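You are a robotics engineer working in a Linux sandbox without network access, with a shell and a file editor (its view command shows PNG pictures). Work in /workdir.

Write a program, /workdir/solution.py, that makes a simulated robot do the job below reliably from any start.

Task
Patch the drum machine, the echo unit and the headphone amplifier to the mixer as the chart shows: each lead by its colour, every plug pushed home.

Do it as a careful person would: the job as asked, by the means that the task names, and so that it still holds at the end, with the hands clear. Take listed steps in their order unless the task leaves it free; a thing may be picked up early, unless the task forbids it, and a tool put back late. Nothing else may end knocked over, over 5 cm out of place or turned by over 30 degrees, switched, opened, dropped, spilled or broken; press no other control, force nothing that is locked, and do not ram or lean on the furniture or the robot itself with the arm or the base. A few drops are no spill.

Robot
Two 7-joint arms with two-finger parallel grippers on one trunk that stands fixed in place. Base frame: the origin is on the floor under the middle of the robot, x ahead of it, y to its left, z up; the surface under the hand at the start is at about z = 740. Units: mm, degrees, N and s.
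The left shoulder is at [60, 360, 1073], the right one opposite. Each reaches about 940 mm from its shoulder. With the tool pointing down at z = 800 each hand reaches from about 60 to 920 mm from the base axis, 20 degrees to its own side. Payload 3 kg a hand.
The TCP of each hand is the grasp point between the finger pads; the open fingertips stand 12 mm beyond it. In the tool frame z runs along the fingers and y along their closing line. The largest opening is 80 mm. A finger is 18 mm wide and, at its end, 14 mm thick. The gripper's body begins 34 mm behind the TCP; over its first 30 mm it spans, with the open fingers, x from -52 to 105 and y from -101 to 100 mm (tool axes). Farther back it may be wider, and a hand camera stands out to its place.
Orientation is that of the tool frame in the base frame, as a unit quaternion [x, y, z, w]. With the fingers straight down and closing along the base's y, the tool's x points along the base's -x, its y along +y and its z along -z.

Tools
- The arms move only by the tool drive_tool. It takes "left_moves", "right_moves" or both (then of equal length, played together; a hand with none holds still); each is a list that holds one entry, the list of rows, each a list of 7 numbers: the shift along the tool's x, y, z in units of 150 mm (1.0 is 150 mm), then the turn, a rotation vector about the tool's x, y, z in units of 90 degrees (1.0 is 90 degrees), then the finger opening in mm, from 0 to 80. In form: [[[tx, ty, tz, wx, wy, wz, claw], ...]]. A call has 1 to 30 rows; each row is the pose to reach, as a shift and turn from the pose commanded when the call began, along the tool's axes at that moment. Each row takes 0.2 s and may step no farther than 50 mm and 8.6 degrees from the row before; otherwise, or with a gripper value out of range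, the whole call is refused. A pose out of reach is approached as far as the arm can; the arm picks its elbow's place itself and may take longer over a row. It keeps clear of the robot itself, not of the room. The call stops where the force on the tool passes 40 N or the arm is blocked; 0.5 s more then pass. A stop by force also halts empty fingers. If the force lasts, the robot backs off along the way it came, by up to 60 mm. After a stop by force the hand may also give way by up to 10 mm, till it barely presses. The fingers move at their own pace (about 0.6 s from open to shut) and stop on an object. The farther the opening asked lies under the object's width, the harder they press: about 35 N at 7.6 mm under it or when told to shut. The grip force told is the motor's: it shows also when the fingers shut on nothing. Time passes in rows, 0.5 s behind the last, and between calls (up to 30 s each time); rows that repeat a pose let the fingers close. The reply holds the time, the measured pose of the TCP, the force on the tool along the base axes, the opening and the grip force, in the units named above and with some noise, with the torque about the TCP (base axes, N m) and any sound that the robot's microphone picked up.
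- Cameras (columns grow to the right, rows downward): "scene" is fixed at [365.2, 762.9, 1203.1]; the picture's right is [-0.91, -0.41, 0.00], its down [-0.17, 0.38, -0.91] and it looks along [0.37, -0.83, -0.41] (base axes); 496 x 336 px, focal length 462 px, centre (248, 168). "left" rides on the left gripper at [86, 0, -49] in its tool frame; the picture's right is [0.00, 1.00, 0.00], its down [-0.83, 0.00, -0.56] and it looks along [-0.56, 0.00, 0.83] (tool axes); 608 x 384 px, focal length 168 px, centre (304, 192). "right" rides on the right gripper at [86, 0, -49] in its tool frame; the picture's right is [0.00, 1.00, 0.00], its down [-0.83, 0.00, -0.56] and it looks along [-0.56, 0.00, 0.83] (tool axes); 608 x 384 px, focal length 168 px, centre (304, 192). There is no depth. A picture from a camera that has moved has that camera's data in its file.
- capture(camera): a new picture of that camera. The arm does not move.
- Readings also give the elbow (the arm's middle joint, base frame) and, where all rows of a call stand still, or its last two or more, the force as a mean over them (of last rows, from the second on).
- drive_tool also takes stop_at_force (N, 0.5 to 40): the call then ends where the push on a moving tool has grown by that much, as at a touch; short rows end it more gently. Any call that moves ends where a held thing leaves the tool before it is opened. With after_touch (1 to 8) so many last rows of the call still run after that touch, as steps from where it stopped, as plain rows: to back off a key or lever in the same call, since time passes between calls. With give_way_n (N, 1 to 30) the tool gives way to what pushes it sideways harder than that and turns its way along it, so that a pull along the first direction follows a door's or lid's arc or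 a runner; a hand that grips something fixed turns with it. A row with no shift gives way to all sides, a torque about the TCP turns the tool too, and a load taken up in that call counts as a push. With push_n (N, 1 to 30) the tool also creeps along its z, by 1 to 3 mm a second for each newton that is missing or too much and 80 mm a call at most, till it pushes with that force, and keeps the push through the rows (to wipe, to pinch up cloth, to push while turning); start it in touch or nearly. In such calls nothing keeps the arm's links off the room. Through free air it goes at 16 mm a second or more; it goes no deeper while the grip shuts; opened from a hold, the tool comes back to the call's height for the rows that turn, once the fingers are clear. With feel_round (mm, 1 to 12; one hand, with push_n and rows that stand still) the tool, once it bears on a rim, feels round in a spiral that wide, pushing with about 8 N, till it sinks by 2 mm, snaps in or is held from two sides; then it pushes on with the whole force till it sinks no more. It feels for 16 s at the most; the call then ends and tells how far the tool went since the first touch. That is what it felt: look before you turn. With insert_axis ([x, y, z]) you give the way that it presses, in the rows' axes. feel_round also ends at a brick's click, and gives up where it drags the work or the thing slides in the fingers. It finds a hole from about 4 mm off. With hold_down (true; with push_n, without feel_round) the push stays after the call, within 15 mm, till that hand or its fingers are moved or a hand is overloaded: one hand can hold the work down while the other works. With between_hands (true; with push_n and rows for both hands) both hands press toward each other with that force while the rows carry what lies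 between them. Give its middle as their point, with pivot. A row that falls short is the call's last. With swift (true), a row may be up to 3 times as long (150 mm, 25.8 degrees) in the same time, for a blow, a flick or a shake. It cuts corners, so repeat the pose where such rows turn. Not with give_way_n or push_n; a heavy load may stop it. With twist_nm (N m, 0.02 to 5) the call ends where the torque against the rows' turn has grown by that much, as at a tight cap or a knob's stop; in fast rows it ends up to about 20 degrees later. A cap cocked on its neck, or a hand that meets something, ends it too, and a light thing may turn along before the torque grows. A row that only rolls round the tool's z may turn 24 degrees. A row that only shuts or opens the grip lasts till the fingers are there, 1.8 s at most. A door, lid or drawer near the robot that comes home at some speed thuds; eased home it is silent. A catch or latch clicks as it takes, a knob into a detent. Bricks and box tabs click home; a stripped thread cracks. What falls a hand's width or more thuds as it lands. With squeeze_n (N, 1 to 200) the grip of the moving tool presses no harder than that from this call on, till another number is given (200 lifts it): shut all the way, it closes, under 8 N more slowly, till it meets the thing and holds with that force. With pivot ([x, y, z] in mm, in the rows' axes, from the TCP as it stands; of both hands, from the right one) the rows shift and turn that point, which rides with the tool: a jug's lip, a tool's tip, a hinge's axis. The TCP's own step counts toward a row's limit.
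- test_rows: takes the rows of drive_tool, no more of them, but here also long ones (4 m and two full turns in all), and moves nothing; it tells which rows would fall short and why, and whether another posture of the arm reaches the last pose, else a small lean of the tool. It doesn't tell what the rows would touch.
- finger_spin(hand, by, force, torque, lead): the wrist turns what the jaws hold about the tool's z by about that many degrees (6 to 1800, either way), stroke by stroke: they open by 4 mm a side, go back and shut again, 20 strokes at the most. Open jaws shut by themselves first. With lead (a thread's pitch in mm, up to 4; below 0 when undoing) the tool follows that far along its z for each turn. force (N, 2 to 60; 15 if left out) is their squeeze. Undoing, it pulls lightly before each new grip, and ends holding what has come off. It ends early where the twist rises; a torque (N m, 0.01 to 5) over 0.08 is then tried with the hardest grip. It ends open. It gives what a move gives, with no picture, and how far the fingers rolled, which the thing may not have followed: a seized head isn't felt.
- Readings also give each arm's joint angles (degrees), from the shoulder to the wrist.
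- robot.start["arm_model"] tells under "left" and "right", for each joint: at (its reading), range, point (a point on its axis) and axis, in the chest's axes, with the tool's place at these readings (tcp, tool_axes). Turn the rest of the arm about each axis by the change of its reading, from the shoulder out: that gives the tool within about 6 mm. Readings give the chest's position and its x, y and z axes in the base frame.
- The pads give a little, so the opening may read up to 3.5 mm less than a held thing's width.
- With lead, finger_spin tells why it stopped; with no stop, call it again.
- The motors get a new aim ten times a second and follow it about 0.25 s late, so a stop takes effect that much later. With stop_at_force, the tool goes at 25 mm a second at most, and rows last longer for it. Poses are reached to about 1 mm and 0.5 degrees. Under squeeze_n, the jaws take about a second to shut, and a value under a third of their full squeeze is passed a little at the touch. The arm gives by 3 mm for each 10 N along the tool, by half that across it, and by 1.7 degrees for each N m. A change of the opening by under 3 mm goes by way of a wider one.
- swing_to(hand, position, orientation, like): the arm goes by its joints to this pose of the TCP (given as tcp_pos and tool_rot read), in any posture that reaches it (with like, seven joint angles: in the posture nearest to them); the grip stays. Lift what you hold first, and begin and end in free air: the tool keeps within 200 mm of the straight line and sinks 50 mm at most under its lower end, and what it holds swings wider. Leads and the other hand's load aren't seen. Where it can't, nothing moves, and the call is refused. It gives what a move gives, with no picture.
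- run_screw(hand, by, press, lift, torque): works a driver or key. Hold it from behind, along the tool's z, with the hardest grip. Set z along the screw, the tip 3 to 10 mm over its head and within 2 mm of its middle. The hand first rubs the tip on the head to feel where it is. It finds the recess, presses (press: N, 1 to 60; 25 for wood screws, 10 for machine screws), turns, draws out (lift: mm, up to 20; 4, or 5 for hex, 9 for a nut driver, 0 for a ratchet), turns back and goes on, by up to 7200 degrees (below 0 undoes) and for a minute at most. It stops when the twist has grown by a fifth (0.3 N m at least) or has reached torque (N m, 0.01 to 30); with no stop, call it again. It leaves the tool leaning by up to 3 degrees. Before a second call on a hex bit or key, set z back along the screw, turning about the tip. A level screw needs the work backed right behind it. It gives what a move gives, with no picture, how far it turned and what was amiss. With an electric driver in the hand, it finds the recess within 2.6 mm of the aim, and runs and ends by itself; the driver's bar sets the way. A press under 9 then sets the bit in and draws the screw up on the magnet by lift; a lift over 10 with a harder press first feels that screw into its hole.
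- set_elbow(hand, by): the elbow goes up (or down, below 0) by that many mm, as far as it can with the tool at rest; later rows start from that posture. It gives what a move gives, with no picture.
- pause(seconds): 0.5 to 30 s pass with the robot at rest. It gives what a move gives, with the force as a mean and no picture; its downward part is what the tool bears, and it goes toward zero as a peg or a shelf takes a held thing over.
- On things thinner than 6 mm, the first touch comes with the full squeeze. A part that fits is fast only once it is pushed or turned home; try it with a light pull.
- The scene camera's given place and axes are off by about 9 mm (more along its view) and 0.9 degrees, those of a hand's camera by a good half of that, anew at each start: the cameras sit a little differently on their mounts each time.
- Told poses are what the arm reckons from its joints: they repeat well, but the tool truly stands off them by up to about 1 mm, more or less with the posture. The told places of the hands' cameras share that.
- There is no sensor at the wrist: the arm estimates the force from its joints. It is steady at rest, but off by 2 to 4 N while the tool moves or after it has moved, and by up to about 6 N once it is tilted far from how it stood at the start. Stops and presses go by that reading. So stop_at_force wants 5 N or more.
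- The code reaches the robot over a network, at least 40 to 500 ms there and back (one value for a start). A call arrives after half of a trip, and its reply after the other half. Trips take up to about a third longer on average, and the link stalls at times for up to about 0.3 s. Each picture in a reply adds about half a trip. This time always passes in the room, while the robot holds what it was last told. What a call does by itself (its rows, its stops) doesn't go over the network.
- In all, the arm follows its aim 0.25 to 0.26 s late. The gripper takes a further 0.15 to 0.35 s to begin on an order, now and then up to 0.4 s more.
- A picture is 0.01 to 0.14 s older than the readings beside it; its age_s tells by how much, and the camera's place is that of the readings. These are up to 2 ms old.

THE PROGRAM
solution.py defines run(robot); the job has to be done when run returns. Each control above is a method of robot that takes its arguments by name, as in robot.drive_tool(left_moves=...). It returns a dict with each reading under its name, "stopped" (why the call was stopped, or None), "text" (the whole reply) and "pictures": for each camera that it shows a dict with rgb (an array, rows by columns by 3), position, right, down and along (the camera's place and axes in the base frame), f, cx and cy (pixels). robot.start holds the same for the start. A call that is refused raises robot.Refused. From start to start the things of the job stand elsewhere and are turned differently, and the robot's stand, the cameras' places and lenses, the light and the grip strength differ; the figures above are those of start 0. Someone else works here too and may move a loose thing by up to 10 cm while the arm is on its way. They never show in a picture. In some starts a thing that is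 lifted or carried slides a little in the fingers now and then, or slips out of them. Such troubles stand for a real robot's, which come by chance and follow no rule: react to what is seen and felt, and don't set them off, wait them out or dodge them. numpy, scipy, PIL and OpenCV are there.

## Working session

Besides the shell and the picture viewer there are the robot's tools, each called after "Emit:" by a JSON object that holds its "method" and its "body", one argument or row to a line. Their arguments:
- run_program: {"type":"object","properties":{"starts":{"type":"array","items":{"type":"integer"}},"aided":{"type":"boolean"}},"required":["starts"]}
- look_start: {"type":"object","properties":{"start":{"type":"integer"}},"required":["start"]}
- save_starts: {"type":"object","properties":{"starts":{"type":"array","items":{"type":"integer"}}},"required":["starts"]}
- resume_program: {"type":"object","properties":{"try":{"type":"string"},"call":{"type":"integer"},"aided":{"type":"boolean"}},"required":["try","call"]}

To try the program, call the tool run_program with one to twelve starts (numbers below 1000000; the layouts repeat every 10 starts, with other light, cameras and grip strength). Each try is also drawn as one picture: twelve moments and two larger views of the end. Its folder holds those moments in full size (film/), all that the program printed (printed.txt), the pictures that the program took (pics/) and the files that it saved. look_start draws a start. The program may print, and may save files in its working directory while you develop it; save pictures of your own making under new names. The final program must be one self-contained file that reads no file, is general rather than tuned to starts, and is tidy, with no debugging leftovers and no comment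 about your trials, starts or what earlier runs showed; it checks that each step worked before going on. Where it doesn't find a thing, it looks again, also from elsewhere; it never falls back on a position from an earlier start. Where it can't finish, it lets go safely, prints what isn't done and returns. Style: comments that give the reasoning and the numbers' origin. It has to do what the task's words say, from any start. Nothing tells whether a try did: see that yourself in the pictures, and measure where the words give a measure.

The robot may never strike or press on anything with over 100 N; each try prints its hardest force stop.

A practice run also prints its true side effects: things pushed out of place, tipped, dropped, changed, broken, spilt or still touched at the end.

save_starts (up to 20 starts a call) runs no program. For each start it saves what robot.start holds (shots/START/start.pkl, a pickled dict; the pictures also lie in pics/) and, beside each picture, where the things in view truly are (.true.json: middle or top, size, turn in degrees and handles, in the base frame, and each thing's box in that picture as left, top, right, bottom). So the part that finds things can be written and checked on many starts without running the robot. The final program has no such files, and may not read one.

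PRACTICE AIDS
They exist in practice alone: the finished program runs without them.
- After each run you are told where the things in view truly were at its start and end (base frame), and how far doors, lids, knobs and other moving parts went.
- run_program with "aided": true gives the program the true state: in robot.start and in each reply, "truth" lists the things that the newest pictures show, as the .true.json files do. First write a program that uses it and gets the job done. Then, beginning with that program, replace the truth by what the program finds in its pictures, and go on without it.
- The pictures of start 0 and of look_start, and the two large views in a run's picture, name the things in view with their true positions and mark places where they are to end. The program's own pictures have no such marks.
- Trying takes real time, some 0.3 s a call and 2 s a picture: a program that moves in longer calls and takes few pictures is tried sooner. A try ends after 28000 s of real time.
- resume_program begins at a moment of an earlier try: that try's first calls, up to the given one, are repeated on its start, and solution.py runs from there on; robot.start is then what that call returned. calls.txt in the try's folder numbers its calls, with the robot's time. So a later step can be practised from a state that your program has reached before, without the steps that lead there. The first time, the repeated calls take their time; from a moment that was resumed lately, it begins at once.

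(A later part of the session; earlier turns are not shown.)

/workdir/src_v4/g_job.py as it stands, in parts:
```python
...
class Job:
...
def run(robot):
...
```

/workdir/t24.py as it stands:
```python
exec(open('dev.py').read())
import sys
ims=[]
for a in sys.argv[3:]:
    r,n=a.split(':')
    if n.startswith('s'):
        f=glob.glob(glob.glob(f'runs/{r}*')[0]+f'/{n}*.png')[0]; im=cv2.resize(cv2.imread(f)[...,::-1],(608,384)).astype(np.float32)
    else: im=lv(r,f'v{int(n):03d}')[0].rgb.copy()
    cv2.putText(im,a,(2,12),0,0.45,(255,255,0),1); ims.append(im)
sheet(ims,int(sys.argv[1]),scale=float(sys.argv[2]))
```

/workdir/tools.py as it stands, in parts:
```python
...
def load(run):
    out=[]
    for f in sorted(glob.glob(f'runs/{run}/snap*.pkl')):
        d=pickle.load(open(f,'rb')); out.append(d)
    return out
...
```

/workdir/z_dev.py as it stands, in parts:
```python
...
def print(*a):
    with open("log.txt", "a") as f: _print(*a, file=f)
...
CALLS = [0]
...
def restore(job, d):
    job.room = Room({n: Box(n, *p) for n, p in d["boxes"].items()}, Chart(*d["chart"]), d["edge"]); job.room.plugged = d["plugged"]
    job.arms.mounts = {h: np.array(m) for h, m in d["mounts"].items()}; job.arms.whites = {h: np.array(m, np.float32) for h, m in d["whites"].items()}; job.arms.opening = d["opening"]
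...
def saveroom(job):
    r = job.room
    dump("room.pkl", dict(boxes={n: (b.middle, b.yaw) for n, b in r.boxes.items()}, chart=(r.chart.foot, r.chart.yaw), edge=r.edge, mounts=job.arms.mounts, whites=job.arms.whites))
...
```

```bash
cd /workdir; cat src/f_grasp.py
```

```text
# ---------------------------------------------------------------- choosing a grasp

class Grasp:
    """A pose of the hand about a plug. held is the plug in the tool's axes once the fingers have shut."""

    def __init__(self, plug, yaw, pitch, roll, lowest):
        self.plug, self.angles = plug, np.array([bearing(plug.axis) + yaw, pitch, roll])
        self.axes = tool(*self.angles)
        twist = abs((yaw + 90) % 180 - 90)
        self.opening = 22.0 + 0.6 * twist
        # The pads go as deep over the barrel as they may.
        self.tcp = plug.middle - 3.0 * self.axes[:, 2]
        self.tcp[2] = max(self.tcp[2], lowest - (finger_points(self.opening) @ self.axes[2]).min())
        across = self.axes[:, 1] * [1, 1, 0]
        self.tcp += across * (self.axes[:, 1] @ (plug.middle - self.tcp)) / (across @ across)
        # Up to 30 degrees the plug turns into line with the closing fingers; they stay 2 mm behind the barrel's face.
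        line = np.cross(self.axes[:, 1], unit(np.cross(plug.axis, across)))
        axis = unit(line @ self.axes) * np.sign(line @ plug.axis)
        tips = np.array([[-9.0, 0, 12], [9, 0, 12]])
        ahead = ((tips - (plug.middle - self.tcp) @ self.axes) @ axis).max()
        self.tcp -= self.axes @ axis * max(ahead - BARREL + 2, 0) * (twist < 30)
        self.held = Plug((plug.middle - self.tcp) @ self.axes * [1, 0, 1], axis)
        # How far the pads reach past the barrel's axis.
        self.bite = ((tips - self.held.middle) @ [-axis[2], 0, axis[0]] * np.sign(axis[0])).max()


def square_grips(plug):
    """(cost, yaw, pitch, roll) of the grips from which a plug can be handed over."""
    tilt = np.degrees(np.arcsin(-plug.axis[2]))
    for turned, twist, lean, roll in itertools.product((0, 180), range(-24, 25, 8), range(-40, 41, 10), range(-8, 9, 4)):
        # The hand leans back over the cable by at most 45 degrees, or the cable meets the palm. With the
        # camera over the pin it has to lean, to leave room for the second hand.
        back, least = tilt + lean, 12 if turned else -5
        if least <= back <= 45:
            cost = (twist / 12) ** 2 + ((back - least - 8) / 22) ** 2 + (lean / 40) ** 2 + (roll / 5) ** 2 + turned / 150
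            yield cost, turned + twist, lean if turned else -lean, roll


def askew_grips(plug):
    """Grips that only have to move a plug. Across the barrel's corners the hand can slant toward its shoulder,
    which reaches 70 mm farther, and its palm passes the chart."""
    for turned, twist, pitch, roll in itertools.product((0, 180), range(-72, 73, 8), range(-40, 41, 5), (-4, 0, 4)):
        yield (twist / 30) ** 2 + (pitch / 35) ** 2 + (roll / 5) ** 2, turned + twist, pitch, roll


def choose_grasp(room, hand, plug, grips=square_grips, clutter=None, spare=1.5, most=np.inf):
    """The least awkward grasp that is in reach and clear of the room, with its cost; or None."""
    best, floor = None, max([DESK] + [box.middle[2] + 1 for box in room.boxes.values() if box.distance(plug.middle - 30 * UP) < 0])
    for cost, yaw, pitch, roll in sorted(grips(plug)):
        if cost > most:
            break
        grasp = Grasp(plug, yaw, pitch, roll, floor + spare)
        if grasp.bite < min(2.5, 5.6 - spare) or not in_reach(hand, grasp.tcp, grasp.axes):
            continue
        gap = arm_gap(room, hand, grasp.tcp, grasp.axes, grasp.opening)
        cost += max(12 - gap, 0) / 4 + (6 * clutter(grasp.tcp, grasp.axes, grasp.opening) if clutter else 0)
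        if gap > 4 and cost < most:
            best, most = (cost, grasp), cost
    return best


def handy(room, hand, plug, margin, most):
    """Whether the plug can be gripped at no more than that cost, even if it should lie by that margin farther off."""
    farther = Plug(plug.middle + margin * unit((plug.middle - shoulder(hand)) * [1, 1, 0]), plug.axis)
    return not room.arched(plug.middle) and choose_grasp(room, hand, farther, most=most) is not None


def choose_place(room, later, hand, taker, grasp, axis, others, clutter):
    """The way for a hand that holds a plug, pointing along axis, to where it will be handy for the taker in the later room."""
    plug, others = grasp.plug, np.reshape([other.middle for other in others], (-1, 3))
    # The cable's far third stays where it is, and the rest is pulled straight.
    start, tail = plug.at(np.array([0, -220])) * [1, 1, 0] + LYING * UP

    def way_to(goal):
        """The hand rights itself and turns the plug into line with its cable, as far as it can."""
        askew = (bearing(goal - tail) - bearing(axis) + 180) % 360 - 180
        for turned, righted in ((1, 0.6), (1, 0), (0.5, 0.3), (0, 0.5), (0, 0)):
            change = np.array([turned * askew, *-righted * grasp.angles[1:]])
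            way = [(grasp.tcp + k * (goal - start) + 20 * UP, tool(*grasp.angles + k * k * change)) for k in (0.35, 0.7, 1)]
            if all(in_reach(hand, *pose) and arm_gap(room, hand, pose[0] - 5 * UP, pose[1], grasp.opening) > 4 for pose in way):
                return way, heading(bearing(goal - tail) - 0.7 * (1 - turned) * askew)
        return None, None

    def cost(goal):
        """The lead should cross few others, pass 32 mm from their plugs, and its plug lie on no cable."""
        along = np.clip((others - tail) @ unit(goal - tail), 0, np.linalg.norm(goal - tail) + 25)
        gaps = np.linalg.norm(tail + np.outer(along, unit(goal - tail)) - others, axis=1)
        covered = clutter(goal, tool(bearing(goal - tail)), 22)
        return np.linalg.norm((goal - start) * [2, 1, 1]) + 12 * np.maximum(32 - gaps, 0).sum() + 70 * covered

    goals = [goal for goal in start + grid(np.arange(-180, 121, 12), np.arange(-192, 193, 24), [0]).reshape(-1, 3)
             if room.on_desk(goal, 55) and np.linalg.norm(goal - tail) > 205 and np.linalg.norm(goal - start) > 25]
    for goal in sorted(goals, key=cost)[:120]:
        way, released = way_to(goal)
        # Friction holds the plug at much of its twist, but it may spring back.
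        if way and all(handy(later, taker, Plug(goal, line), 10, 5) for line in (goal - tail, released)):
            return way
    # Pulled along by this plug, the lead brings its other plug nearer.
    along = [start + far * heading(bearing(plug.axis) + angle) for far in (140, 100, 60) for angle in (0, 15, -15, 30, -30)]
    return next(filter(None, (way_to(goal)[0] for goal in along if room.on_desk(goal, 55))), None)


def clutter_measure(views, boxes, colour):
    """A measure, 0 to 1, of how much of other leads lies where the fingers come down and close."""
    others = [np.max([m for name, m in colour_maps(v).items() if name != colour], 0) for v in views]
    corner, step = np.array([500.0, -800.0, DESK + 4]), 2.0
    points = corner + step * grid(np.arange(250), np.arange(800), [0])[:, :, 0]
    leads = ramp(agreed(seen_in(views, boxes, None, others, points)), 0.3, 0.8)

    def measure(tcp, axes, opening, width=9.0):
        ys = np.arange(9, opening / 2 + 16, 2)
        spots = tcp + grid(np.linspace(-width, width, 5), np.append(ys, -ys), [12]).reshape(-1, 3) @ axes.T
        found = np.sort(ndimage.map_coordinates(leads, ((spots - corner) / step)[:, :2].T, order=1))
        return found[-len(found) // 6:].mean()
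    return measure


def crowded(views, boxes, colour, plug):
    """Whether close views show another lead where the fingers close. The plug's own shadow passes for black."""
    for other in set(LEAD_COLOURS) - {colour}:
        outs = np.arange(11.5 if other == "black" else 8.5, 24, 2)
        spots = plug.at(np.linspace(-9, 9, 4))[:, None] + np.multiply.outer([*outs, *-outs], unit(np.cross(UP, plug.axis)))
        spots[..., 2] = DESK + 3
        shown = agreed(seen_in(views, boxes, None, [colour_maps(v)[other] for v in views], spots), 0.01)
        if np.sort(shown, 0)[-2:].mean(0).max() > 0.5:
            return True
    return False


def run_up(room, hand, grasp, others):
    """Where the fingers can come down without landing on another plug: at the grasp, or else beyond the pin."""
    tips = finger_points(grasp.opening)
    tips = tips[tips[:, 2] > 0] @ grasp.axes.T
    spots = np.array([plug.at(np.arange(-18, 26, 4)) for plug in others]).reshape(-1, 1, 3)
    for way in range(0, 101, 10):
        tcp = grasp.tcp + way * heading(bearing(grasp.plug.axis))
        if (np.all(np.linalg.norm((tcp + tips - spots)[..., :2], axis=-1) > BARREL_RADIUS + 2)
                and in_reach(hand, tcp, grasp.axes) and arm_gap(room, hand, tcp, grasp.axes, grasp.opening) > 4):
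            return tcp
    return grasp.tcp


def finger_pose(tips, axes, height):
    """The pose with the shut fingertips over a place, and their lowest corner at that height."""
    tcp = tips - 12 * axes[:, 2]
    return np.array([*tcp[:2], height - (finger_points(0) @ axes[2]).min()]), axes


def choose_stroke(room, hand, plugs):
    """A sideways stroke of the shut fingers that brings a plug to where it can be gripped, as a list of poses."""
    def stroke(point, push, way, height):
        # The fingers slant no more than they must to reach, with the camera on their upper side.
        for yaw in bearing(push) + np.array([0, 180]):
            poses = []
            for tips in point + np.multiply.outer(np.linspace(-19, way - 19, 4), push):
                slants = (finger_pose(tips, tool(yaw, pitch), height) for pitch in range(0, 43, 6))
                poses += itertools.islice((pose for pose in slants if in_reach(hand, *pose)
                                           and arm_gap(room, hand, pose[0] + 5 * UP, pose[1], 0) > 4), 1)
            if len(poses) == 4:
                return poses
        return None

    def at_barrel(angles, along):
        for way, angle, plug in itertools.product((25, 50, 75, 100), angles, plugs):
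            push = heading(bearing(plug.axis) + angle)
            found = stroke(plug.at(along), push, way + 10, plug.middle[2] - 4)
            if found and choose_grasp(room, hand, Plug(plug.middle + (way - 8) * push, plug.axis)):
                return found
        return None

    def at_cable():
        # The plug follows its cable. That is thin, so the fingertips brush the desk.
        for along, way, plug in itertools.product((-50, -80, -115, -150), (110, 80, 50), plugs):
            push = unit(np.cross(UP, plug.axis))
            push *= np.sign(push[0] * (room.back() + 70 - plug.middle[0]))
            found = stroke(plug.at(along) - 5 * push, push, way, DESK - 3)
            if found:
                return found
        return None

    return at_barrel((90, -90), -4) or at_cable() or at_barrel((135, -135, 180), 22)
```

```bash
cd /workdir; cat src/c_leads.py src/a_base.py
```

```text
# ---------------------------------------------------------------- the leads in the pictures

# Colours as they show when the jacks' metal collars are made neutral.
LEAD_COLOURS = {
    "red": (160, 40, 36), "orange": (180, 92, 24), "yellow": (185, 155, 24), "green": (36, 112, 52),
    "blue": (44, 76, 150), "purple": (92, 48, 128), "pink": (200, 116, 148), "black": (50, 49, 48)}
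ROOM_COLOURS = {
    "wood": (145, 108, 70), "glossy wood": (150, 126, 106), "mixer": (84, 90, 102), "echo unit": (30, 104, 100),
    "wall": (150, 154, 118)}

# A plug along its axis, from the barrel's middle toward the pin (mm).
BARREL, BARREL_RADIUS, PIN, RELIEF = 12.5, 5.9, 15.0, 10.0
LYING = DESK + 6.0


class Plug:
    def __init__(self, middle, axis, score=1.0):
        self.middle, self.axis, self.score = np.array(middle, float), unit(axis), score

    def at(self, along):
        return self.middle + np.multiply.outer(along, self.axis)


def hue(rgb):
    """Colour without brightness; the offset keeps the grain of dark pixels down."""
    logs = np.log(np.asarray(rgb, np.float32) + 12.0)
    return logs - logs.mean(-1, keepdims=True)


def pixel_rays(view):
    if "rays" not in view.cache:
        rows, columns = view.rgb.shape[:2]
        view.cache["rays"] = view.ray(grid(np.arange(rows), np.arange(columns))[..., ::-1]).astype(np.float32)
    return view.cache["rays"]


def sight_range(view, boxes):
    """For each pixel, how far it can see before the view's own hand or a box is in the way."""
    if "range" not in view.cache:
        far = np.full(view.rgb.shape[:2], 2000.0, np.float32)
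        for box in boxes.values():
            rays, eye = pixel_rays(view) @ turn(UP, box.yaw).astype(np.float32), box.local(view.eye)
            with np.errstate(divide="ignore", invalid="ignore"):
                planes = [(np.float32(b - eye)) / rays for b in ([*-box.half - 1, -60], [*box.half + 1, 1])]
            enter, leave = np.minimum(*planes).max(-1), np.maximum(*planes).min(-1)
            far = np.where((enter < leave) & (enter > 0), np.minimum(far, enter), far)
        gap = view.opening / 2
        parts = [grid([-24, 24], [-108, 108], [-33, -45])]
        for s in (-1, 1):
            parts.append(grid([-11, 11], [s * (gap - 1), s * (gap + 16)], [-12, 14]))
            parts.append(np.concatenate([grid([-12, 12], [s * (gap + 2), s * (gap + 18)], [-10]),
                                         grid([-14, 14], [s * (gap + 8), s * (gap + 30)], [-38])]))
        for part in parts:
            outline = view.project(view.tcp + part.reshape(-1, 3) @ view.tool.T)
            cv2.fillConvexPoly(far, cv2.convexHull(outline.round().astype(np.int32)), 0.0)
        far[[0, 1, -2, -1]] = far[:, [0, 1, -2, -1]] = 0
        view.cache["range"] = far
    return view.cache["range"]


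def ramp(value, zero, one):
    return np.clip((value - zero) / (one - zero), 0, 1)


def on_wood(rgb, fits):
    """For each lead, the share of each pixel that it covers on the desk; and where there is desk."""
    woody = (fits["wood"] > 0.35).astype(np.float32)
    wood = np.array(ROOM_COLOURS["wood"], np.float32)
    if woody.sum() > 2000:
        wood = unit(np.median(rgb[woody > 0], 0)) * np.linalg.norm(wood)
    # Light and exposure vary, so brightness is judged against the wood close by.
    woody = np.maximum(woody, fits["glossy wood"] > 0.7)
    wood_near = cv2.blur(woody, (35, 35))
    relative = rgb * (wood_near[..., None] + 1e-3) / (cv2.blur(rgb * woody[..., None], (35, 35)) + 1e-3 * wood)
    red, blue = relative[..., 0], relative[..., 2]
    blends = {}
    for name, colour in LEAD_COLOURS.items():
        # A pixel is a blend of lead and wood, each in unknown shade, and lies in their plane.
        parts = rgb @ np.linalg.pinv(np.array([colour, wood])).astype(np.float32)
        share = parts[..., 0] / np.maximum(parts.sum(-1), 1e-3)
        astray = rgb @ unit(np.cross(colour, wood)) / (np.linalg.norm(rgb, axis=-1) + 30)
        blend = ramp(share, 0.08, 0.9) * ramp(share, 1.9, 1.5)
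        # Some blends share a hue: purple with pink, blue with black, orange with shaded wood. Brightness differs.
        if name == "black":
            blend = ramp(red, 0.88, 0.45) * ramp(share, -0.25, 0.35) * ramp(blue, 1.7, 1.4)
        elif name in ("orange", "yellow"):
            blend *= np.maximum(ramp(red, 0.8, 1.0), ramp(share, 0.6, 0.9))
        elif name == "pink":
            blend *= ramp(red, 0.8, 0.95)
        elif name != "red":
            blend *= ramp(red, 1.05, 0.9) * (ramp(blue, 0.95, 1.2) if name == "blue" else 1)
        blend *= ramp(np.abs(astray) - 0.05 * np.clip(share, 0, 1), 0.04, 0.01)
        if name not in ("black", "orange"):
            # A facet that mirrors a lamp pales, but keeps its place on the colour wheel. Orange has
            # the wood's place, and yellow is so near it that it has to outshine the wood in all channels.
            own = unit(colour - np.mean(colour))
            chroma, off = rgb @ own, np.abs(rgb @ unit(np.cross(own, [1, 1, 1])))
            shine, slack = (relative.min(-1), 2) if name == "yellow" else (relative.max(-1), 6)
            gloss = ramp(shine, 1.05, 1.22) * ramp(chroma, 8, 16) * ramp(off - 0.1 * chroma, slack + 4, slack)
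            if name == "yellow":
                # In a sheen it pales toward the wood's hue, but is both brighter and more colourful than that.
                vivid = ramp(relative[..., 1], 1.15, 1.55) * ramp(chroma / np.maximum(rgb / relative @ own, 1), 1.1, 1.4)
                blend = np.maximum(blend, vivid * ramp(off - 0.1 * chroma, 10, 5))
            blend = np.maximum(blend, np.minimum(gloss, cv2.erode(np.maximum(blend, gloss), None)))
        blends[name] = blend
    return blends, wood_near > 0.2


def colour_maps(view):
    """For each lead, a picture of the share of each pixel that it covers."""
    if "colours" not in view.cache:
        rgb = cv2.GaussianBlur(view.rgb / view.white, (0, 0), 0.6) + 1
        hues = hue(rgb)
        fits = {n: np.exp(-((hues - hue(c)) ** 2).sum(-1) / (2 * 0.13 ** 2))
                for n, c in {**LEAD_COLOURS, **ROOM_COLOURS}.items()}
        total = sum(fits.values()) + 1e-3
        maps = {name: fits[name] / total * (name != "black") for name in LEAD_COLOURS}
        if view.axes[2, 2] > 0:
            # Looking up, the wall is behind the plug. Black has a third of its brightness, a pin over half.
            wall = cv2.morphologyEx(rgb[..., 1], cv2.MORPH_CLOSE, np.ones((35, 35)))
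            maps["black"] = ramp(rgb[..., 1] / wall, 0.68, 0.42)
        else:
            blends, desk = on_wood(rgb, fits)
            maps = {name: np.where(desk, blends[name], maps[name]) for name in maps}
        view.cache["colours"] = {name: image.astype(np.float32) for name, image in maps.items()}
    return view.cache["colours"]


def range_for(view, boxes, colour):
    """As sight_range, but black does not show against the casings at all."""
    far = sight_range(view, boxes)
    return cv2.erode(np.where(far < 1999, 0, far).astype(np.float32), np.ones((5, 5))) if colour == "black" else far


def seen_in(views, boxes, colour, images, points):
    """The images' values at points of the room, one row for each view; NaN where it cannot see."""
    rows = []
    for view, image in zip(views, images):
        clear = view.sample(range_for(view, boxes, colour), points) > np.linalg.norm(points - view.eye, axis=-1) - 2
        rows.append(np.where(clear, view.sample(image, points), np.nan))
    return np.array(rows)


def agreed(rows, doubt=0.5):
    """The mean over the views that see a point, drawn toward zero where they are few."""
    return np.nansum(rows, 0) / (np.isfinite(rows).sum(0) + doubt)


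def plug_outline(eye, rays, middle, axis):
    """How far (mm) each ray passes outside a plug's coloured parts, and where along the plug."""
    cos = rays @ axis
    sin = np.sqrt(np.maximum(1 - cos ** 2, 0.01))
    across = np.abs(np.cross(axis, rays) @ (middle - eye)) / sin
    along = (cos * (rays @ (middle - eye)) - axis @ (middle - eye)) / sin ** 2
    outside = []
    for start, end, radius in ((-BARREL, BARREL, BARREL_RADIUS), (-BARREL - RELIEF, 0, 3.2), (-45, 0, 2.0)):
        cap = np.sqrt(np.maximum(radius ** 2 - across ** 2, 0)) * np.abs(cos)
        outside.append(np.maximum(across - radius, np.maximum(start - along, along - end) * sin - cap))
    return np.min(outside, 0), along


def fit_plug(views, boxes, colour, plug, lying=False):
    """Lay a plug's outline over the colour in all views. Its score is 1 for a full match."""
    for _ in range(2):
        patches = []
        for view in views:
            distance = np.linalg.norm(plug.middle - view.eye)
            if distance > 420 or not view.sees(plug.middle):
                continue
            u, v = view.project(plug.middle).round().astype(int)
            half, step = int(50 * view.f / distance) + 4, 1 + int(110 / distance)
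            window = np.s_[max(v - half, 0):v + half:step, max(u - half, 0):u + half:step]
            rays = pixel_rays(view)[window].reshape(-1, 3)
            outside, along = plug_outline(view.eye, rays, plug.middle, plug.axis)
            near = (outside < 6) & (along > -34)
            near |= plug_outline(view.eye, rays, plug.at(BARREL), plug.axis)[0] < 2
            use = near & (range_for(view, boxes, colour)[window].ravel() > distance - 8)
            if (use & (outside < 0)).sum() > 0.5 * (near & (outside < 0)).sum() + 4:
                shown = colour_maps(view)[colour][window].ravel()[use]
                patches.append((view.eye, rays[use], shown, 0.6 * distance / view.f))
        if len(patches) < 2:
            return Plug(plug.middle, plug.axis, 0.0)
        side = unit(np.cross(UP, plug.axis) + [1e-3, 0, 0])

        def pose(x, old=plug, side=side):
            if lying:
                return np.array([*old.middle[:2] + x[:2], LYING]), heading(bearing(old.axis) + 3 * x[2])
            return old.middle + x[:3], unit(old.axis + (x[3] * side + x[4] * np.cross(old.axis, side)) / 20)

        def drawn(x, patches=patches):
            return np.concatenate([0.5 - 0.5 * np.tanh(plug_outline(eye, rays, *pose(x))[0] / (2 * blur))
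                                   for eye, rays, _, blur in patches])

        shown = np.concatenate([patch[2] for patch in patches])
        x = least_squares(lambda x: np.append(drawn(x) - shown, 0.03 * x), np.zeros(3 if lying else 5),
                          max_nfev=12, xtol=1e-2, ftol=1e-3).x
        plug = Plug(*pose(x), 1 - ((drawn(x) - shown) ** 2).sum() / (drawn(x) ** 2).sum())
    return plug


def guess_plug(views, boxes, colour, near, lying):
    """The plug's rough pose, by trying a few marks of its shape in many places and directions."""
    step, half = 1.5, 48
    corner = near - half
    room = corner + step * grid(*[np.arange(2 * half / step + 1)] * 3)
    if lying:
        corner[2], room = LYING, room[:, :, :1] * [1, 1, 0] + LYING * UP
    shown = agreed(seen_in(views, boxes, colour, [colour_maps(v)[colour] for v in views], room))
    # along, across, weight: the colour fills the barrel, runs on as the cable, and ends at the pin.
    marks = np.array([(a, b, 1.0) for a in (-10, -3, 3, 10) for b in (-3.5, 3.5)]
                     + [(a, 0, 1.5) for a in (-17, -24, -31)] + [(a, b, -1.0) for a in (19, 25) for b in (-3, 3)]
                     + [(a, b, -0.7) for a in (-8, 0, 8) for b in (-10, 10)]
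                     + [(a, b, -0.7) for a in (-19, -27) for b in (-7, 7)])
    tilts = np.radians([0] if lying else [0, -25, 25, -50, 50, -75])
    axes = np.array([heading(a) * np.cos(t) + UP * np.sin(t) for t in tilts for a in range(0, 360, 10)])
    spots = marks[:, :1] * axes[:, None] + marks[:, 1:2] * unit(np.cross(UP, axes))[:, None]
    shifts = np.arange(-10, 11, 2.5)
    middles = near + grid(shifts, shifts, [LYING - near[2]] if lying else shifts[::2]).reshape(-1, 3)
    cells = ((middles[:, None, None] + spots - corner) / step).round().astype(int)
    merit = shown[tuple(np.moveaxis(cells, -1, 0))] @ marks[:, 2] - 0.8 * np.abs(axes[:, 2])
    i, j = np.unravel_index(merit.argmax(), merit.shape)
    return Plug(middles[i], axes[j])


def find_plugs(views, boxes, colour, low, high, possible=lambda points: True, least=0.7):
    """The plugs of a colour at possible places between the corners low and high, best first."""
    # A barrel shows as a patch three times as thick as the cable.
    thick = [cv2.distanceTransform((colour_maps(v)[colour] > 0.45).astype(np.uint8), cv2.DIST_L2, 3) / v.f
             for v in views]
    points = grid(*[np.arange(a, b + 1, step) for a, b, step in zip(low, high, (3.0, 3.0, 5.0))]).reshape(-1, 3)
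    radii = seen_in(views, boxes, colour, thick, points) * [np.linalg.norm(points - v.eye, axis=1) for v in views]
    merit = agreed(ramp(radii, 2.5, 6.0) * ramp(radii, 16, 11), 1.0) * possible(points)
    plugs = []
    for _ in range(3):
        if merit.max() < 0.15:
            break
        near = points[merit.argmax()]
        plug = fit_plug(views, boxes, colour, guess_plug(views, boxes, colour, near, False))
        if near[2] < LYING + 18:
            # Height and tilt show less well than the rest, and most plugs lie flat on the desk.
            flat = fit_plug(views, boxes, colour, guess_plug(views, boxes, colour, near, True), True)
            if flat.score > plug.score - 0.025 or plug.at(np.array([-BARREL, BARREL]))[:, 2].min() < LYING - 1.5:
                plug = flat
        merit[np.linalg.norm(points - near, axis=1) < 30] = 0
        if plug.score > least and possible(plug.middle) and all(np.linalg.norm(plug.middle - p.middle) > 20 for p in plugs):
            plugs.append(plug)
    return sorted(plugs, key=lambda p: -p.score)
"""Patch the drum machine, the echo unit and the headphone amplifier to the mixer."""
import copy
import itertools

import cv2
import numpy as np
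from scipy import ndimage
from scipy.optimize import least_squares, minimize
from scipy.spatial.transform import Rotation

UP = np.array([0.0, 0.0, 1.0])
HANDS = ("left", "right")
SIDE = {"left": 1.0, "right": -1.0}
OTHER = {"left": "right", "right": "left"}
DESK = 740.0


class Trouble(Exception):
    """A step did not work; the caller looks afresh and tries again."""


# ---------------------------------------------------------------- geometry

def unit(v):
    v = np.asarray(v, float)
    return v / np.maximum(np.linalg.norm(v, axis=-1, keepdims=True), 1e-9)


def turn(axis, degrees):
    return Rotation.from_rotvec(unit(axis) * np.radians(degrees)).as_matrix()


def heading(degrees):
    return np.array([np.cos(np.radians(degrees)), np.sin(np.radians(degrees)), 0.0])


def bearing(v):
    return np.degrees(np.arctan2(v[1], v[0]))


def tool(yaw, pitch=0.0, roll=0.0):
    """Tool axes. All zero: fingers down, camera on the robot's side. Pitch above 0 raises the camera."""
    return turn(UP, yaw) @ np.diag([-1.0, 1.0, -1.0]) @ turn([0, 1, 0], pitch) @ turn([1, 0, 0], roll)


def grid(*axes):
    return np.stack(np.meshgrid(*axes, indexing="ij"), -1)


class View:
    """A picture with its camera's place, corrected by the camera's measured mounting error."""

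    def __init__(self, picture, hand, tcp, axes, opening, mount):
        self.rgb = np.asarray(picture["rgb"], np.float32)
        self.grey = self.rgb.mean(2)
        self.f, self.centre = picture["f"], np.array([picture["cx"], picture["cy"]], float)
        self.told_eye = np.array(picture["position"], float)
        self.told_axes = np.column_stack([picture["right"], picture["down"], picture["along"]]).astype(float)
        self.hand, self.tcp, self.tool, self.opening = hand, tcp, axes, opening
        self.white = np.ones(3, np.float32)
        self.remount(mount)

    def remount(self, mount):
        """mount: shift (mm) and turn (degrees) of the camera along its own axes."""
        self.cache = {}
        self.eye = self.told_eye + self.told_axes @ mount[:3]
        self.axes = self.told_axes @ Rotation.from_rotvec(mount[3:], degrees=True).as_matrix()

    def project(self, points):
        """Pixel places (the first pixel's middle is 0); far outside for what lies behind the camera."""
        q = (np.asarray(points, float) - self.eye) @ self.axes
        uv = self.centre - 0.5 + self.f * q[..., :2] / np.maximum(q[..., 2:], 1.0)
        return np.where(q[..., 2:] > 1.0, uv, -999.0)

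    def ray(self, uv):
        xy = (np.asarray(uv, float) + 0.5 - self.centre) / self.f
        return unit(np.concatenate([xy, np.ones_like(xy[..., :1])], -1) @ self.axes.T)

    def on_level(self, uv, z):
        d = self.ray(uv)
        return self.eye + d * ((z - self.eye[2]) / np.minimum(d[..., 2], -1e-3))[..., None]

    def sample(self, image, points, outside=0.0):
        """The image's values where these points of the room show."""
        uv = np.clip(self.project(points), -999, 9999).astype(np.float32)
        count = uv[..., 0].size
        flat = np.pad(uv.reshape(-1, 2), ((0, -count % 256), (0, 0))).reshape(-1, 256, 2)
        out = cv2.remap(image, flat, None, cv2.INTER_LINEAR, borderValue=(outside,) * 4)
        return out.reshape((-1,) + image.shape[2:])[:count].reshape(uv.shape[:-1] + image.shape[2:])

    def sees(self, points, margin=4):
        uv = self.project(points)
        size = np.array(self.rgb.shape[1::-1])
        return np.all((uv > margin) & (uv < size - 1 - margin), -1)
```

```bash
cd /workdir; cat mkres.py; cat build.sh; cat dev.py; cat ed.py; grep -n "def centre_jack" -A32 src/b_boxes.py
```

```text
# mkres.py run call 'code' -> exp.py that restores that state and runs code
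import sys,pickle,glob
d=pickle.load(open(glob.glob(f'runs/{sys.argv[1]}*')[0]+f'/state{int(sys.argv[2]):04d}.pkl','rb'))
open('exp.py','w').write(f'''def run(robot):
    job = Job(robot); restore(job, {d!r}); saveroom(job); CALLS[0] = {int(sys.argv[2])}
'''+''.join('    '+l+'\n' for l in sys.argv[3].split('\n')))
#!/bin/bash
cd /workdir
if [ "$1" = dev ]; then cat src/*.py z_dev.py exp.py > solution.py; else cat src/*.py | grep -v 'self\.mark(' > solution.py; fi
python -m py_compile solution.py && wc -l solution.py
import glob,pickle,time
exec(''.join(open(f).read() for f in sorted(glob.glob('src/*.py'))))
np.set_printoptions(precision=2,suppress=True,linewidth=170)
def mkview(d,mount=None):
    h=d['cam']; s=d['state']
    return View(d['pic'],h,np.array(s[h+'_tcp_pos']),Rotation.from_quat(s[h+'_tool_rot']).as_matrix(),s[h+'_grip_width'],np.zeros(6) if mount is None else mount[h])
def loadviews(run,mount=None):
    return [mkview(d,mount) for d in (pickle.load(open(f,'rb')) for f in sorted(glob.glob(f'runs/{run}/snap*.pkl'))) if d['cam']!='scene']
def save(f,rgb): cv2.imwrite(f,np.ascontiguousarray(np.clip(rgb,0,255).astype(np.uint8)[...,::-1]))
def ortho(v,z,x0,x1,y0,y1,s=1.,im=None):
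    return v.sample(v.rgb if im is None else im,grid(np.arange(x1,x0,-s),np.arange(y1,y0,-s),[z])[:,:,0])
def survey(s):
    cal=pickle.load(open('cal.pkl','rb'))[s]
    V=loadviews(f'004_start{s}',cal[0])
    for v in V: v.white=cal[2][v.hand]
    return V,{n:Box(n,*p) for n,p in cal[1].items()}
def truths(s):
    import json
    T={}
    for f in glob.glob(f'shots/{s}/pics/*.true.json'):
        for t in json.load(open(f))['things']:
            if 'jack plug' in t['name']: T.setdefault(t['name'].split()[0],set()).add(tuple(t['centre']))
    return T
def lv(run,pat):
    out=[]
    for f in sorted(glob.glob(glob.glob(f'runs/{run}*')[0]+f'/{pat}*.pkl')):
        d=pickle.load(open(f,'rb')); v=View.__new__(View); v.__dict__.update(d); v.rgb=v.rgb.astype(np.float32); v.grey=v.rgb.mean(2); v.cache={}; v.name=f.split('/')[-1][:-4]; out.append(v)
    return out
def lroom(run):
    d=pickle.load(open(glob.glob(f'runs/{run}*')[0]+'/room.pkl','rb'))
    R=Room({n:Box(n,*p) for n,p in d['boxes'].items()},Chart(*d['chart']),d['edge']); R.mounts=d['mounts']; return R
def sheet(ims,cols,f='v/a.png',scale=1.):
    ims=[cv2.resize(np.ascontiguousarray(i,np.float32),None,fx=scale,fy=scale,interpolation=cv2.INTER_CUBIC if scale>1 else cv2.INTER_AREA) for i in ims]
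    ims+=[np.zeros_like(ims[0])]*(-len(ims)%cols)
    save(f,np.concatenate([np.concatenate(ims[i:i+cols],1) for i in range(0,len(ims),cols)],0))
def sub(f,a,b,n=1):
    f='src/'+f if '/' not in f and not f.startswith('z_') else f
    s=open(f).read(); assert s.count(a)>=1,(f,a); open(f,'w').write(s.replace(a,b,n))
def cut(f,a,b,new):
    f='src/'+f if '/' not in f and not f.startswith('z_') else f
    s=open(f).read(); i=s.index(a); j=s.index(b,i); open(f,'w').write(s[:i]+new+s[j:])
66:def centre_jack(view, guess, reach=5.0):
67-    """The hole's middle on the level of guess, to a tenth of a millimetre or two, or None."""
68-    step = 0.25
69-    span = np.arange(-reach - 5, reach + 5.01, step)
70-    points = grid(span, span, [0.0])[:, :, 0] + guess
71-    if not view.sees(points[::len(span) - 1, ::len(span) - 1]).all():
72-        return None
73-    radius = np.linalg.norm(grid(*[np.arange(-5, 5.01, step)] * 2), axis=-1)
74-    pattern = cv2.GaussianBlur((radius > 2.3).astype(np.float32), (0, 0), 0.8 / step)
75-    match = cv2.matchTemplate(view.sample(view.grey, points), pattern, cv2.TM_CCOEFF_NORMED,
76-                              mask=(radius <= 5).astype(np.float32))
77-    match = np.nan_to_num(match, nan=0.0, posinf=0.0, neginf=0.0)
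78-    peak = np.unravel_index(match.argmax(), match.shape)
79-    if match[peak] < 0.75 or min(peak) == 0 or max(peak) == len(match) - 1:
80-        return None
81-    weight = np.maximum(match - 0.93 * match[peak], 0)
82-    weight[np.linalg.norm(grid(*[np.arange(len(match))] * 2) - peak, axis=-1) > 6] = 0
83-    return guess + np.append(np.array(ndimage.center_of_mass(weight)) * step - reach, 0.0)
84-
85-
86-def collar_colour(view, jack):
87-    return np.median(view.sample(view.rgb, [jack + 4.7 * heading(a) for a in range(0, 360, 45)]), 0)
88-
89-
90-def panel_name(view, back, front):
91-    """Which box a column of two jacks belongs to, by the panel's colour beside them."""
92-    side = np.cross(UP, unit(back - front))
93-    beside = [j + s * side for j in (back, front) for s in (-14, -11, 11, 14)]
94-    tint = np.median(view.sample(view.rgb, beside), 0) / (collar_colour(view, back) + 1)
95-
96-    def unlike(name):
97-        d = np.log(tint + 0.05) - np.log(np.array(PANELS[name]["tint"]) + 0.05)
98-        return abs(d.mean()) + 2 * d.std()
```

```bash
cd /workdir; cat > mk2.py <<'E'
# mk2.py 'run:statecall:time:setup' ... 'code' -> exp.py dispatching on the start's time
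import sys,pickle,glob
out='def run(robot):\n    job = Job(robot); t0 = robot.start["t"]; arms = job.arms\n'
for a in sys.argv[1:-1]:
    r,c,t,setup=a.split(':',3)
    d=pickle.load(open(glob.glob(f'runs/{r}*')[0]+f'/state{int(c):04d}.pkl','rb'))
    out+=f'    if abs(t0 - {t}) < 3:\n        restore(job, {d!r}); CALLS[0] = {int(c)}; {setup or "pass"}\n'
out+='    saveroom(job)\n'+''.join('    '+l+'\n' for l in sys.argv[-1].split('\n'))
open('exp.py','w').write(out)
E
python mk2.py '026_start30:593:1219.6:colour="purple"' '026_start35:730:1540.4:colour="black"' 'hand, helper = "right", "left"
arms.opening.update(left=0.0, right=20.0); ends = PATCH[colour]; job.room.plugged[ends[0]] = colour
held = Plug([-24.6, 0, 7.3], [0.985, 0, -0.174]); jack = job.room.jack(ends[1])
print("w", arms.width(helper), arms.pose(helper)[0], arms.pose(hand)[0]); scene(job, "a"); arms.look(helper, "a"); arms.look(hand, "a")
place, axes = within_reach(helper, jack + [20, 0, 185], arms.pose(helper)[1]); axis = axes @ held.axis
behind = from_behind(axis, -np.sign(axes[0, 1]) * axes[:, 1]); arms.opening[hand] = 60.0
arms.move(hand, place - 110 * axis + 60 * behind[:, 0], behind); arms.look(hand, "b"); scene(job, "b")
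arms.move(helper, place, axes); arms.look(helper, "c"); arms.look(hand, "c"); scene(job, "c"); print("w", arms.width(helper))
tcp, axes = arms.pose(helper); plug = Plug(tcp + axes @ held.middle, axis); tcp = plug.at(BARREL - HOLD); arms.opening[hand] = 50.0
arms.move(hand, tcp + 40 * behind[:, 0] - 35 * behind[:, 2], behind); arms.look(hand, "d")
arms.move(hand, tcp, behind, step=10); arms.settle(hand, tcp, behind); arms.look(hand, "e")
print("grip", arms.grip(hand, 0), arms.width(helper)); arms.look(hand, "f"); arms.grip(helper, 30)
tcp, axes = arms.pose(helper); arms.move(helper, tcp - 50 * axes[:, 2], step=20); arms.look(helper, "g"); arms.move(helper, tcp - 150 * axes[:, 2]); arms.look(hand, "g")
job.park(helper); job.plug_in(hand, colour, ends[1]); scene(job, "h")'; ./build.sh dev
```

```text
1830 solution.py
```

Emit:
{"method": "resume_program", "body": {
  "try": "026_start30",
  "call": 658
}}

```text
start 30: the program ran to its end; ended at 1277 s after 47 calls; force stops 0; side effects: none; picture: runs/027_start30/film.png
truly, at the start (base frame, mm): red patch lead middle [716.0, 115.0, 743.0]; red jack plug middle [669.0, 277.0, 747.0], turned 109.0 degrees; red jack plug middle [763.0, -48.0, 746.0], turned -1.0 degrees; orange patch lead middle [800.0, 170.0, 743.0]; orange jack plug middle [803.0, 338.0, 746.0], turned 178.0 degrees; orange jack plug middle [797.0, 1.0, 746.0], turned 0.0 degrees; yellow patch lead middle [871.0, 89.0, 745.0]; yellow jack plug middle [928.0, 249.0, 746.0], turned 165.0 degrees; yellow jack plug middle [811.0, -69.0, 746.0], turned -19.0 degrees; green patch lead middle [870.0, 126.0, 743.0]; green jack plug middle [871.0, 293.0, 746.0], turned -21.0 degrees; green jack plug middle [860.0, -39.0,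 746.0], turned -47.0 degrees; blue patch lead middle [767.0, -347.0, 744.0]; blue jack plug middle [749.0, -179.0, 746.0], turned -178.0 degrees; blue jack plug middle [783.0, -515.0, 746.0], turned -6.0 degrees; purple patch lead middle [766.0, -368.0, 743.0]
truly, at the end (base frame, mm): red patch lead middle [721.0, 66.0, 878.0]; red jack plug middle [703.0, 115.0, 796.0], turned -95.0 degrees; red jack plug middle [693.0, -10.0, 801.0], turned 130.0 degrees; orange patch lead middle [670.0, 72.0, 880.0]; orange jack plug middle [660.0, 118.0, 796.0], turned -94.0 degrees; orange jack plug middle [650.0, -7.0, 801.0], turned 132.0 degrees; yellow patch lead middle [705.0, 6.0, 876.0]; yellow jack plug middle [700.0, 73.0, 796.0], turned -140.0 degrees; yellow jack plug middle [690.0, -55.0, 801.0], turned 177.0 degrees; green patch lead middle [670.0, 5.0, 885.0]; green jack plug middle [657.0, 76.0, 796.0], turned -95.0 degrees; green jack plug middle [648.0, -52.0, 801.0], turned 131.0 degrees; blue patch lead middle [719.0, -226.0, 880.0]; blue jack plug middle [685.0, -150.0, 801.0], turned 42.0 degrees; blue jack plug middle [707.0, -292.0, 796.0], turned -93.0 degrees; purple patch lead middle [680.0, -230.0, 872.0]
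```

```bash
cd /workdir; d=$(ls -d runs/027*); cat $d/log.txt | cut -c1-150; ls $d | tr '\n' ' '
```

```text
w 2.4 [689.  -83.6 970. ] [ 629.  -289.1  980.7]
w 2.4
grip 11.2 0.0
  swing left [-14.   19.5  -0.2  98.3  -0.1  62.  -14.2] None
  aim right ('mixer', 'RETURN')
  push [-0.5  0.3 16.2] [-1.2, 2.2, 0.5] stop  t=1253 c=630
  push [ 2.7 -0.4  6.2] [-0.6, 2.2, 1.3] stop  t=1264 c=631
  push [ 2.4 -0.2  5.6] [-2.5, 1.7, 0.6] stop  t=1266 c=632
  push [ 3.  -0.1  7. ] [-2.4, 1.1, 2.0] stop SNAP t=1273 c=636
calls.txt film film.png log.txt pics printed.txt room.pkl s000_a.png s003_b.png s005_c.png s012_h.png solution.py v001_l_a.pkl v002_r_a.pkl v003_r_b.pkl v004_l_c.pkl v005_r_c.pkl v006_r_d.pkl v007_r_e.pkl v008_r_f.pkl v009_l_g.pkl v010_r_g.pkl v011_r_aim.pkl v012_r_aim.pkl 
```

```bash
cd /workdir; python t24.py 3 1 027:s000 027:1 027:2 027:3 027:5 027:6 027:7 027:8 027:11
```

```text
(no output)
```

View /workdir/v/a.png

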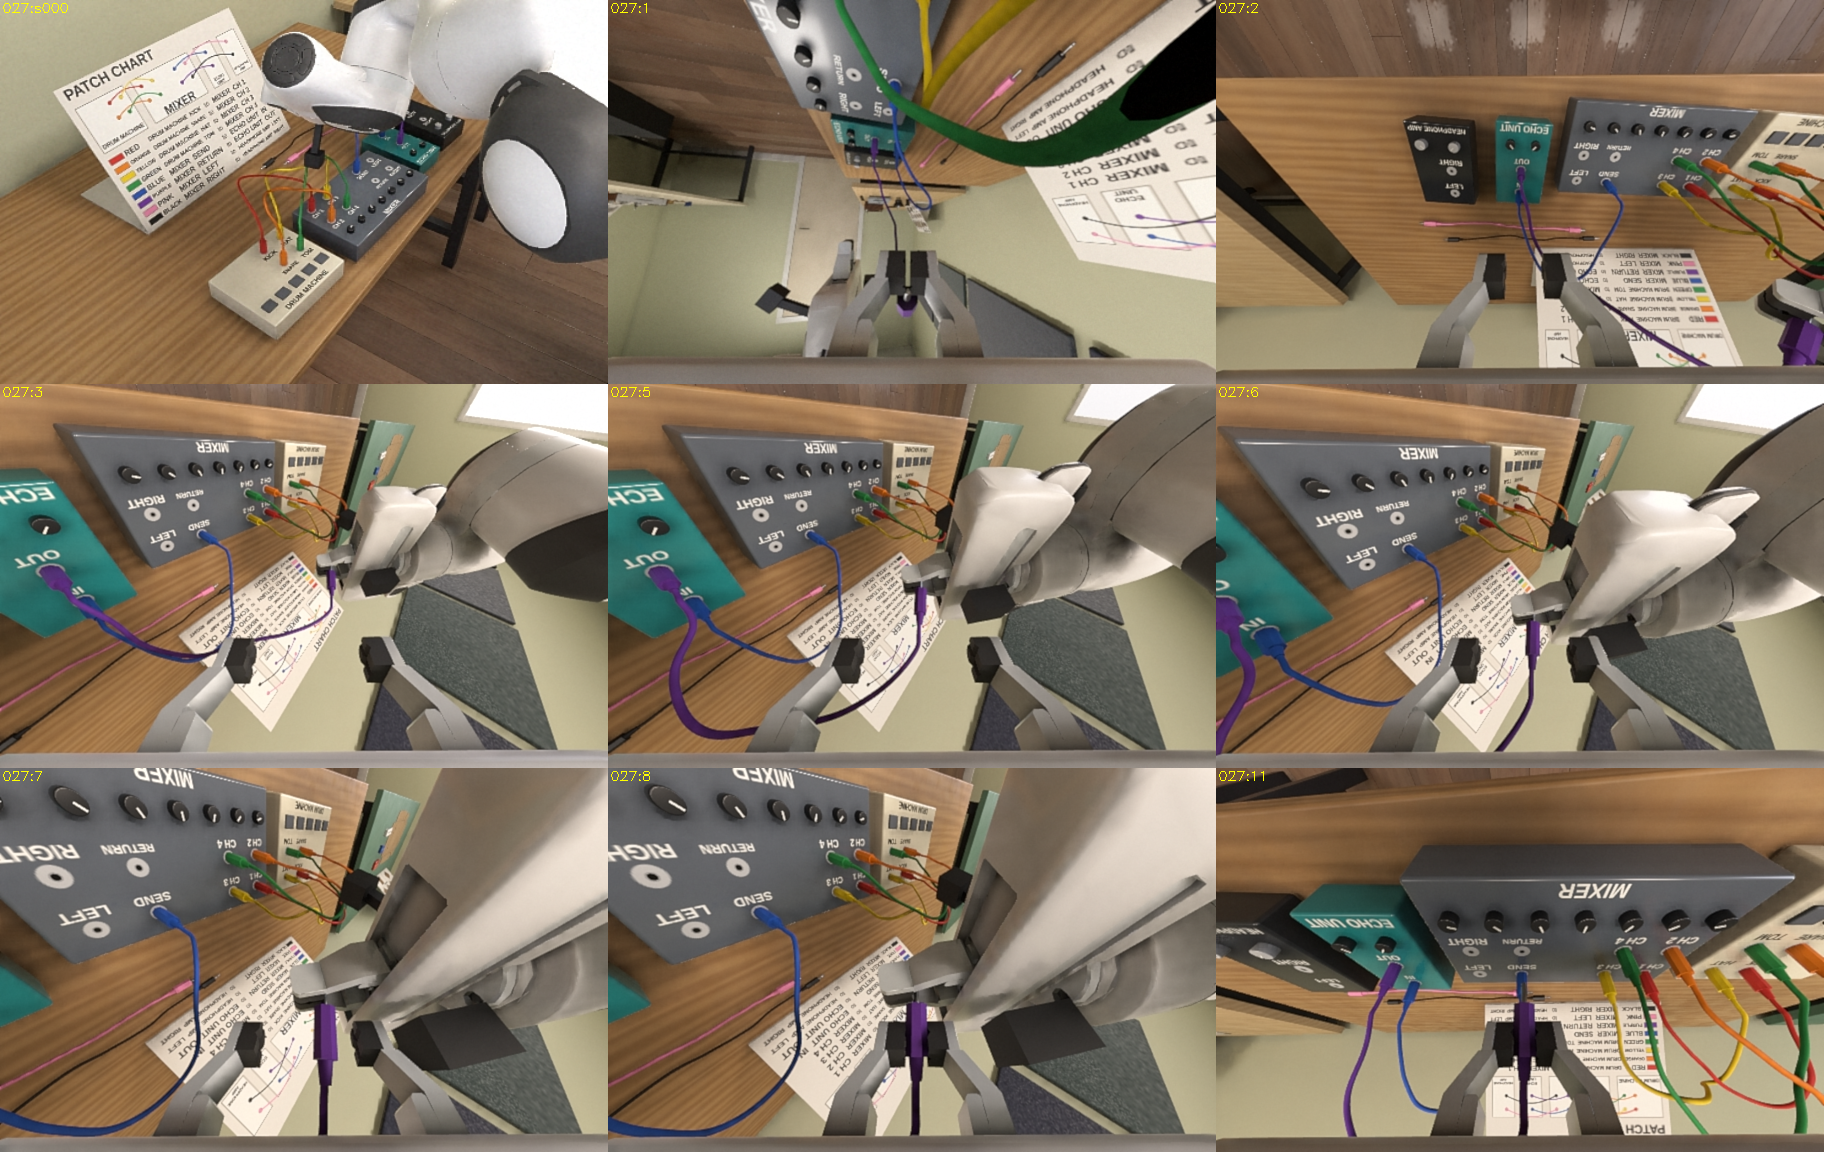

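```bash
cd /workdir; cat > t41.py <<'E'
import glob,re
rows={}
for d in sorted(glob.glob('runs/02[346]_*')):
    col=None
    for l in open(d+'/log.txt'):
        m=re.match(r'== (\w+) ',l)
        if m: col=m[1]
        m=re.match(r'  plugs \[ *([\d.]+) +([-\d.]+) +(1[01][\d.]+) *\] b\S+ z(\S+) s([\d.]+)',l)
        if m: rows.setdefault(col,[]).append(f"{d[6:8]}.{d[-2:]}:{float(m[1]):.0f},{float(m[2]):.0f},{float(m[3])-1000:.0f}")
for c,r in rows.items(): print(c,*r)
E
python t41.py; grep -h "caught" runs/02[0-3]*/log.txt | cut -c1-220 | head -20
```

```text
yellow 23.11:725,62,82 24.20:726,59,78 24.24:731,64,82 24.25:727,47,81 24.26:727,58,82 26.21:729,63,80 26.22:725,59,84 26.23:728,52,81 26.27:729,58,79 26.28:727,62,83 26.29:729,62,81 26.30:726,62,83 26.34:719,62,79 26.35:728,64,82
green 23.11:687,60,81 23.16:685,59,94 24.20:730,56,81 24.25:692,63,81 24.26:728,47,82 26.21:726,58,81 26.22:728,63,83 26.23:728,60,81 26.27:728,60,82 26.28:725,59,80 26.29:726,61,82 26.30:730,49,82 26.35:727,62,83
blue 23.11:727,-64,82 24.20:723,-61,82 24.24:724,-60,82 24.25:727,-63,80 24.26:724,-62,84 26.21:725,-57,81 26.22:724,-63,82 26.23:730,-59,83 26.27:728,-61,81 26.28:727,-61,84 26.29:731,-58,82 26.30:722,-62,85 26.34:723,-63,82 26.35:729,-62,82
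black 23.11:690,-66,81 23.16:684,-60,90 24.20:694,-63,80 24.25:698,-64,80 24.26:728,-60,82 26.21:691,-62,81 26.22:726,-59,80 26.22:726,-45,95 26.22:734,-51,96 26.22:737,-44,99 26.22:720,-57,100 26.22:720,-47,107 26.22:732,-58,111 26.22:733,-62,113 26.22:738,-43,113 26.22:738,-58,108 26.22:725,-52,122 26.22:708,-34,104 26.23:732,-46,82 26.27:730,-60,79 26.28:727,-49,81 26.29:688,-61,83 26.34:688,-60,82 26.35:730,-63,81
orange 24.20:728,50,82 24.25:728,59,82 24.26:723,57,84 26.21:696,63,81 26.22:727,64,83 26.23:728,63,82 26.27:726,50,82 26.28:728,59,83 26.29:727,62,82 26.30:726,50,83 26.34:724,56,82 26.35:726,49,83
purple 24.20:727,-55,80 24.24:731,-63,82 24.24:682,-55,85 24.24:721,-58,103 24.24:653,-22,121 24.24:687,-43,129 24.25:722,-60,82 24.26:724,-60,82 26.21:724,-59,81 26.22:726,-62,81 26.23:729,-64,82 26.27:730,-58,82 26.28:724,-62,83 26.29:725,-57,81 26.30:729,-61,83 26.34:726,-48,78 26.35:724,-60,83
pink 24.20:725,-62,82 24.24:699,-62,81 24.25:723,-62,82 24.26:731,-61,84 24.26:724,-61,87 26.21:730,-50,83 26.22:726,-62,83 26.23:729,-61,82 26.27:723,-59,82 26.28:731,-60,84 26.29:724,-58,81 26.30:733,-55,84 26.34:723,-60,83 26.35:730,-59,80
red 24.20:722,59,82 24.24:728,48,82 24.25:727,60,81 24.26:730,62,82 26.21:728,60,82 26.22:722,60,85 26.23:723,60,84 26.27:728,58,82 26.28:723,59,83 26.29:723,62,82 26.30:722,62,83 26.34:727,51,80 26.35:726,61,83
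  [v014_r_caught t=121 c=83 w=2.2 F=[-0.2, -2.4, 4.5] M=[-0.38, -0.12, -0.12] q3=44.6]
```

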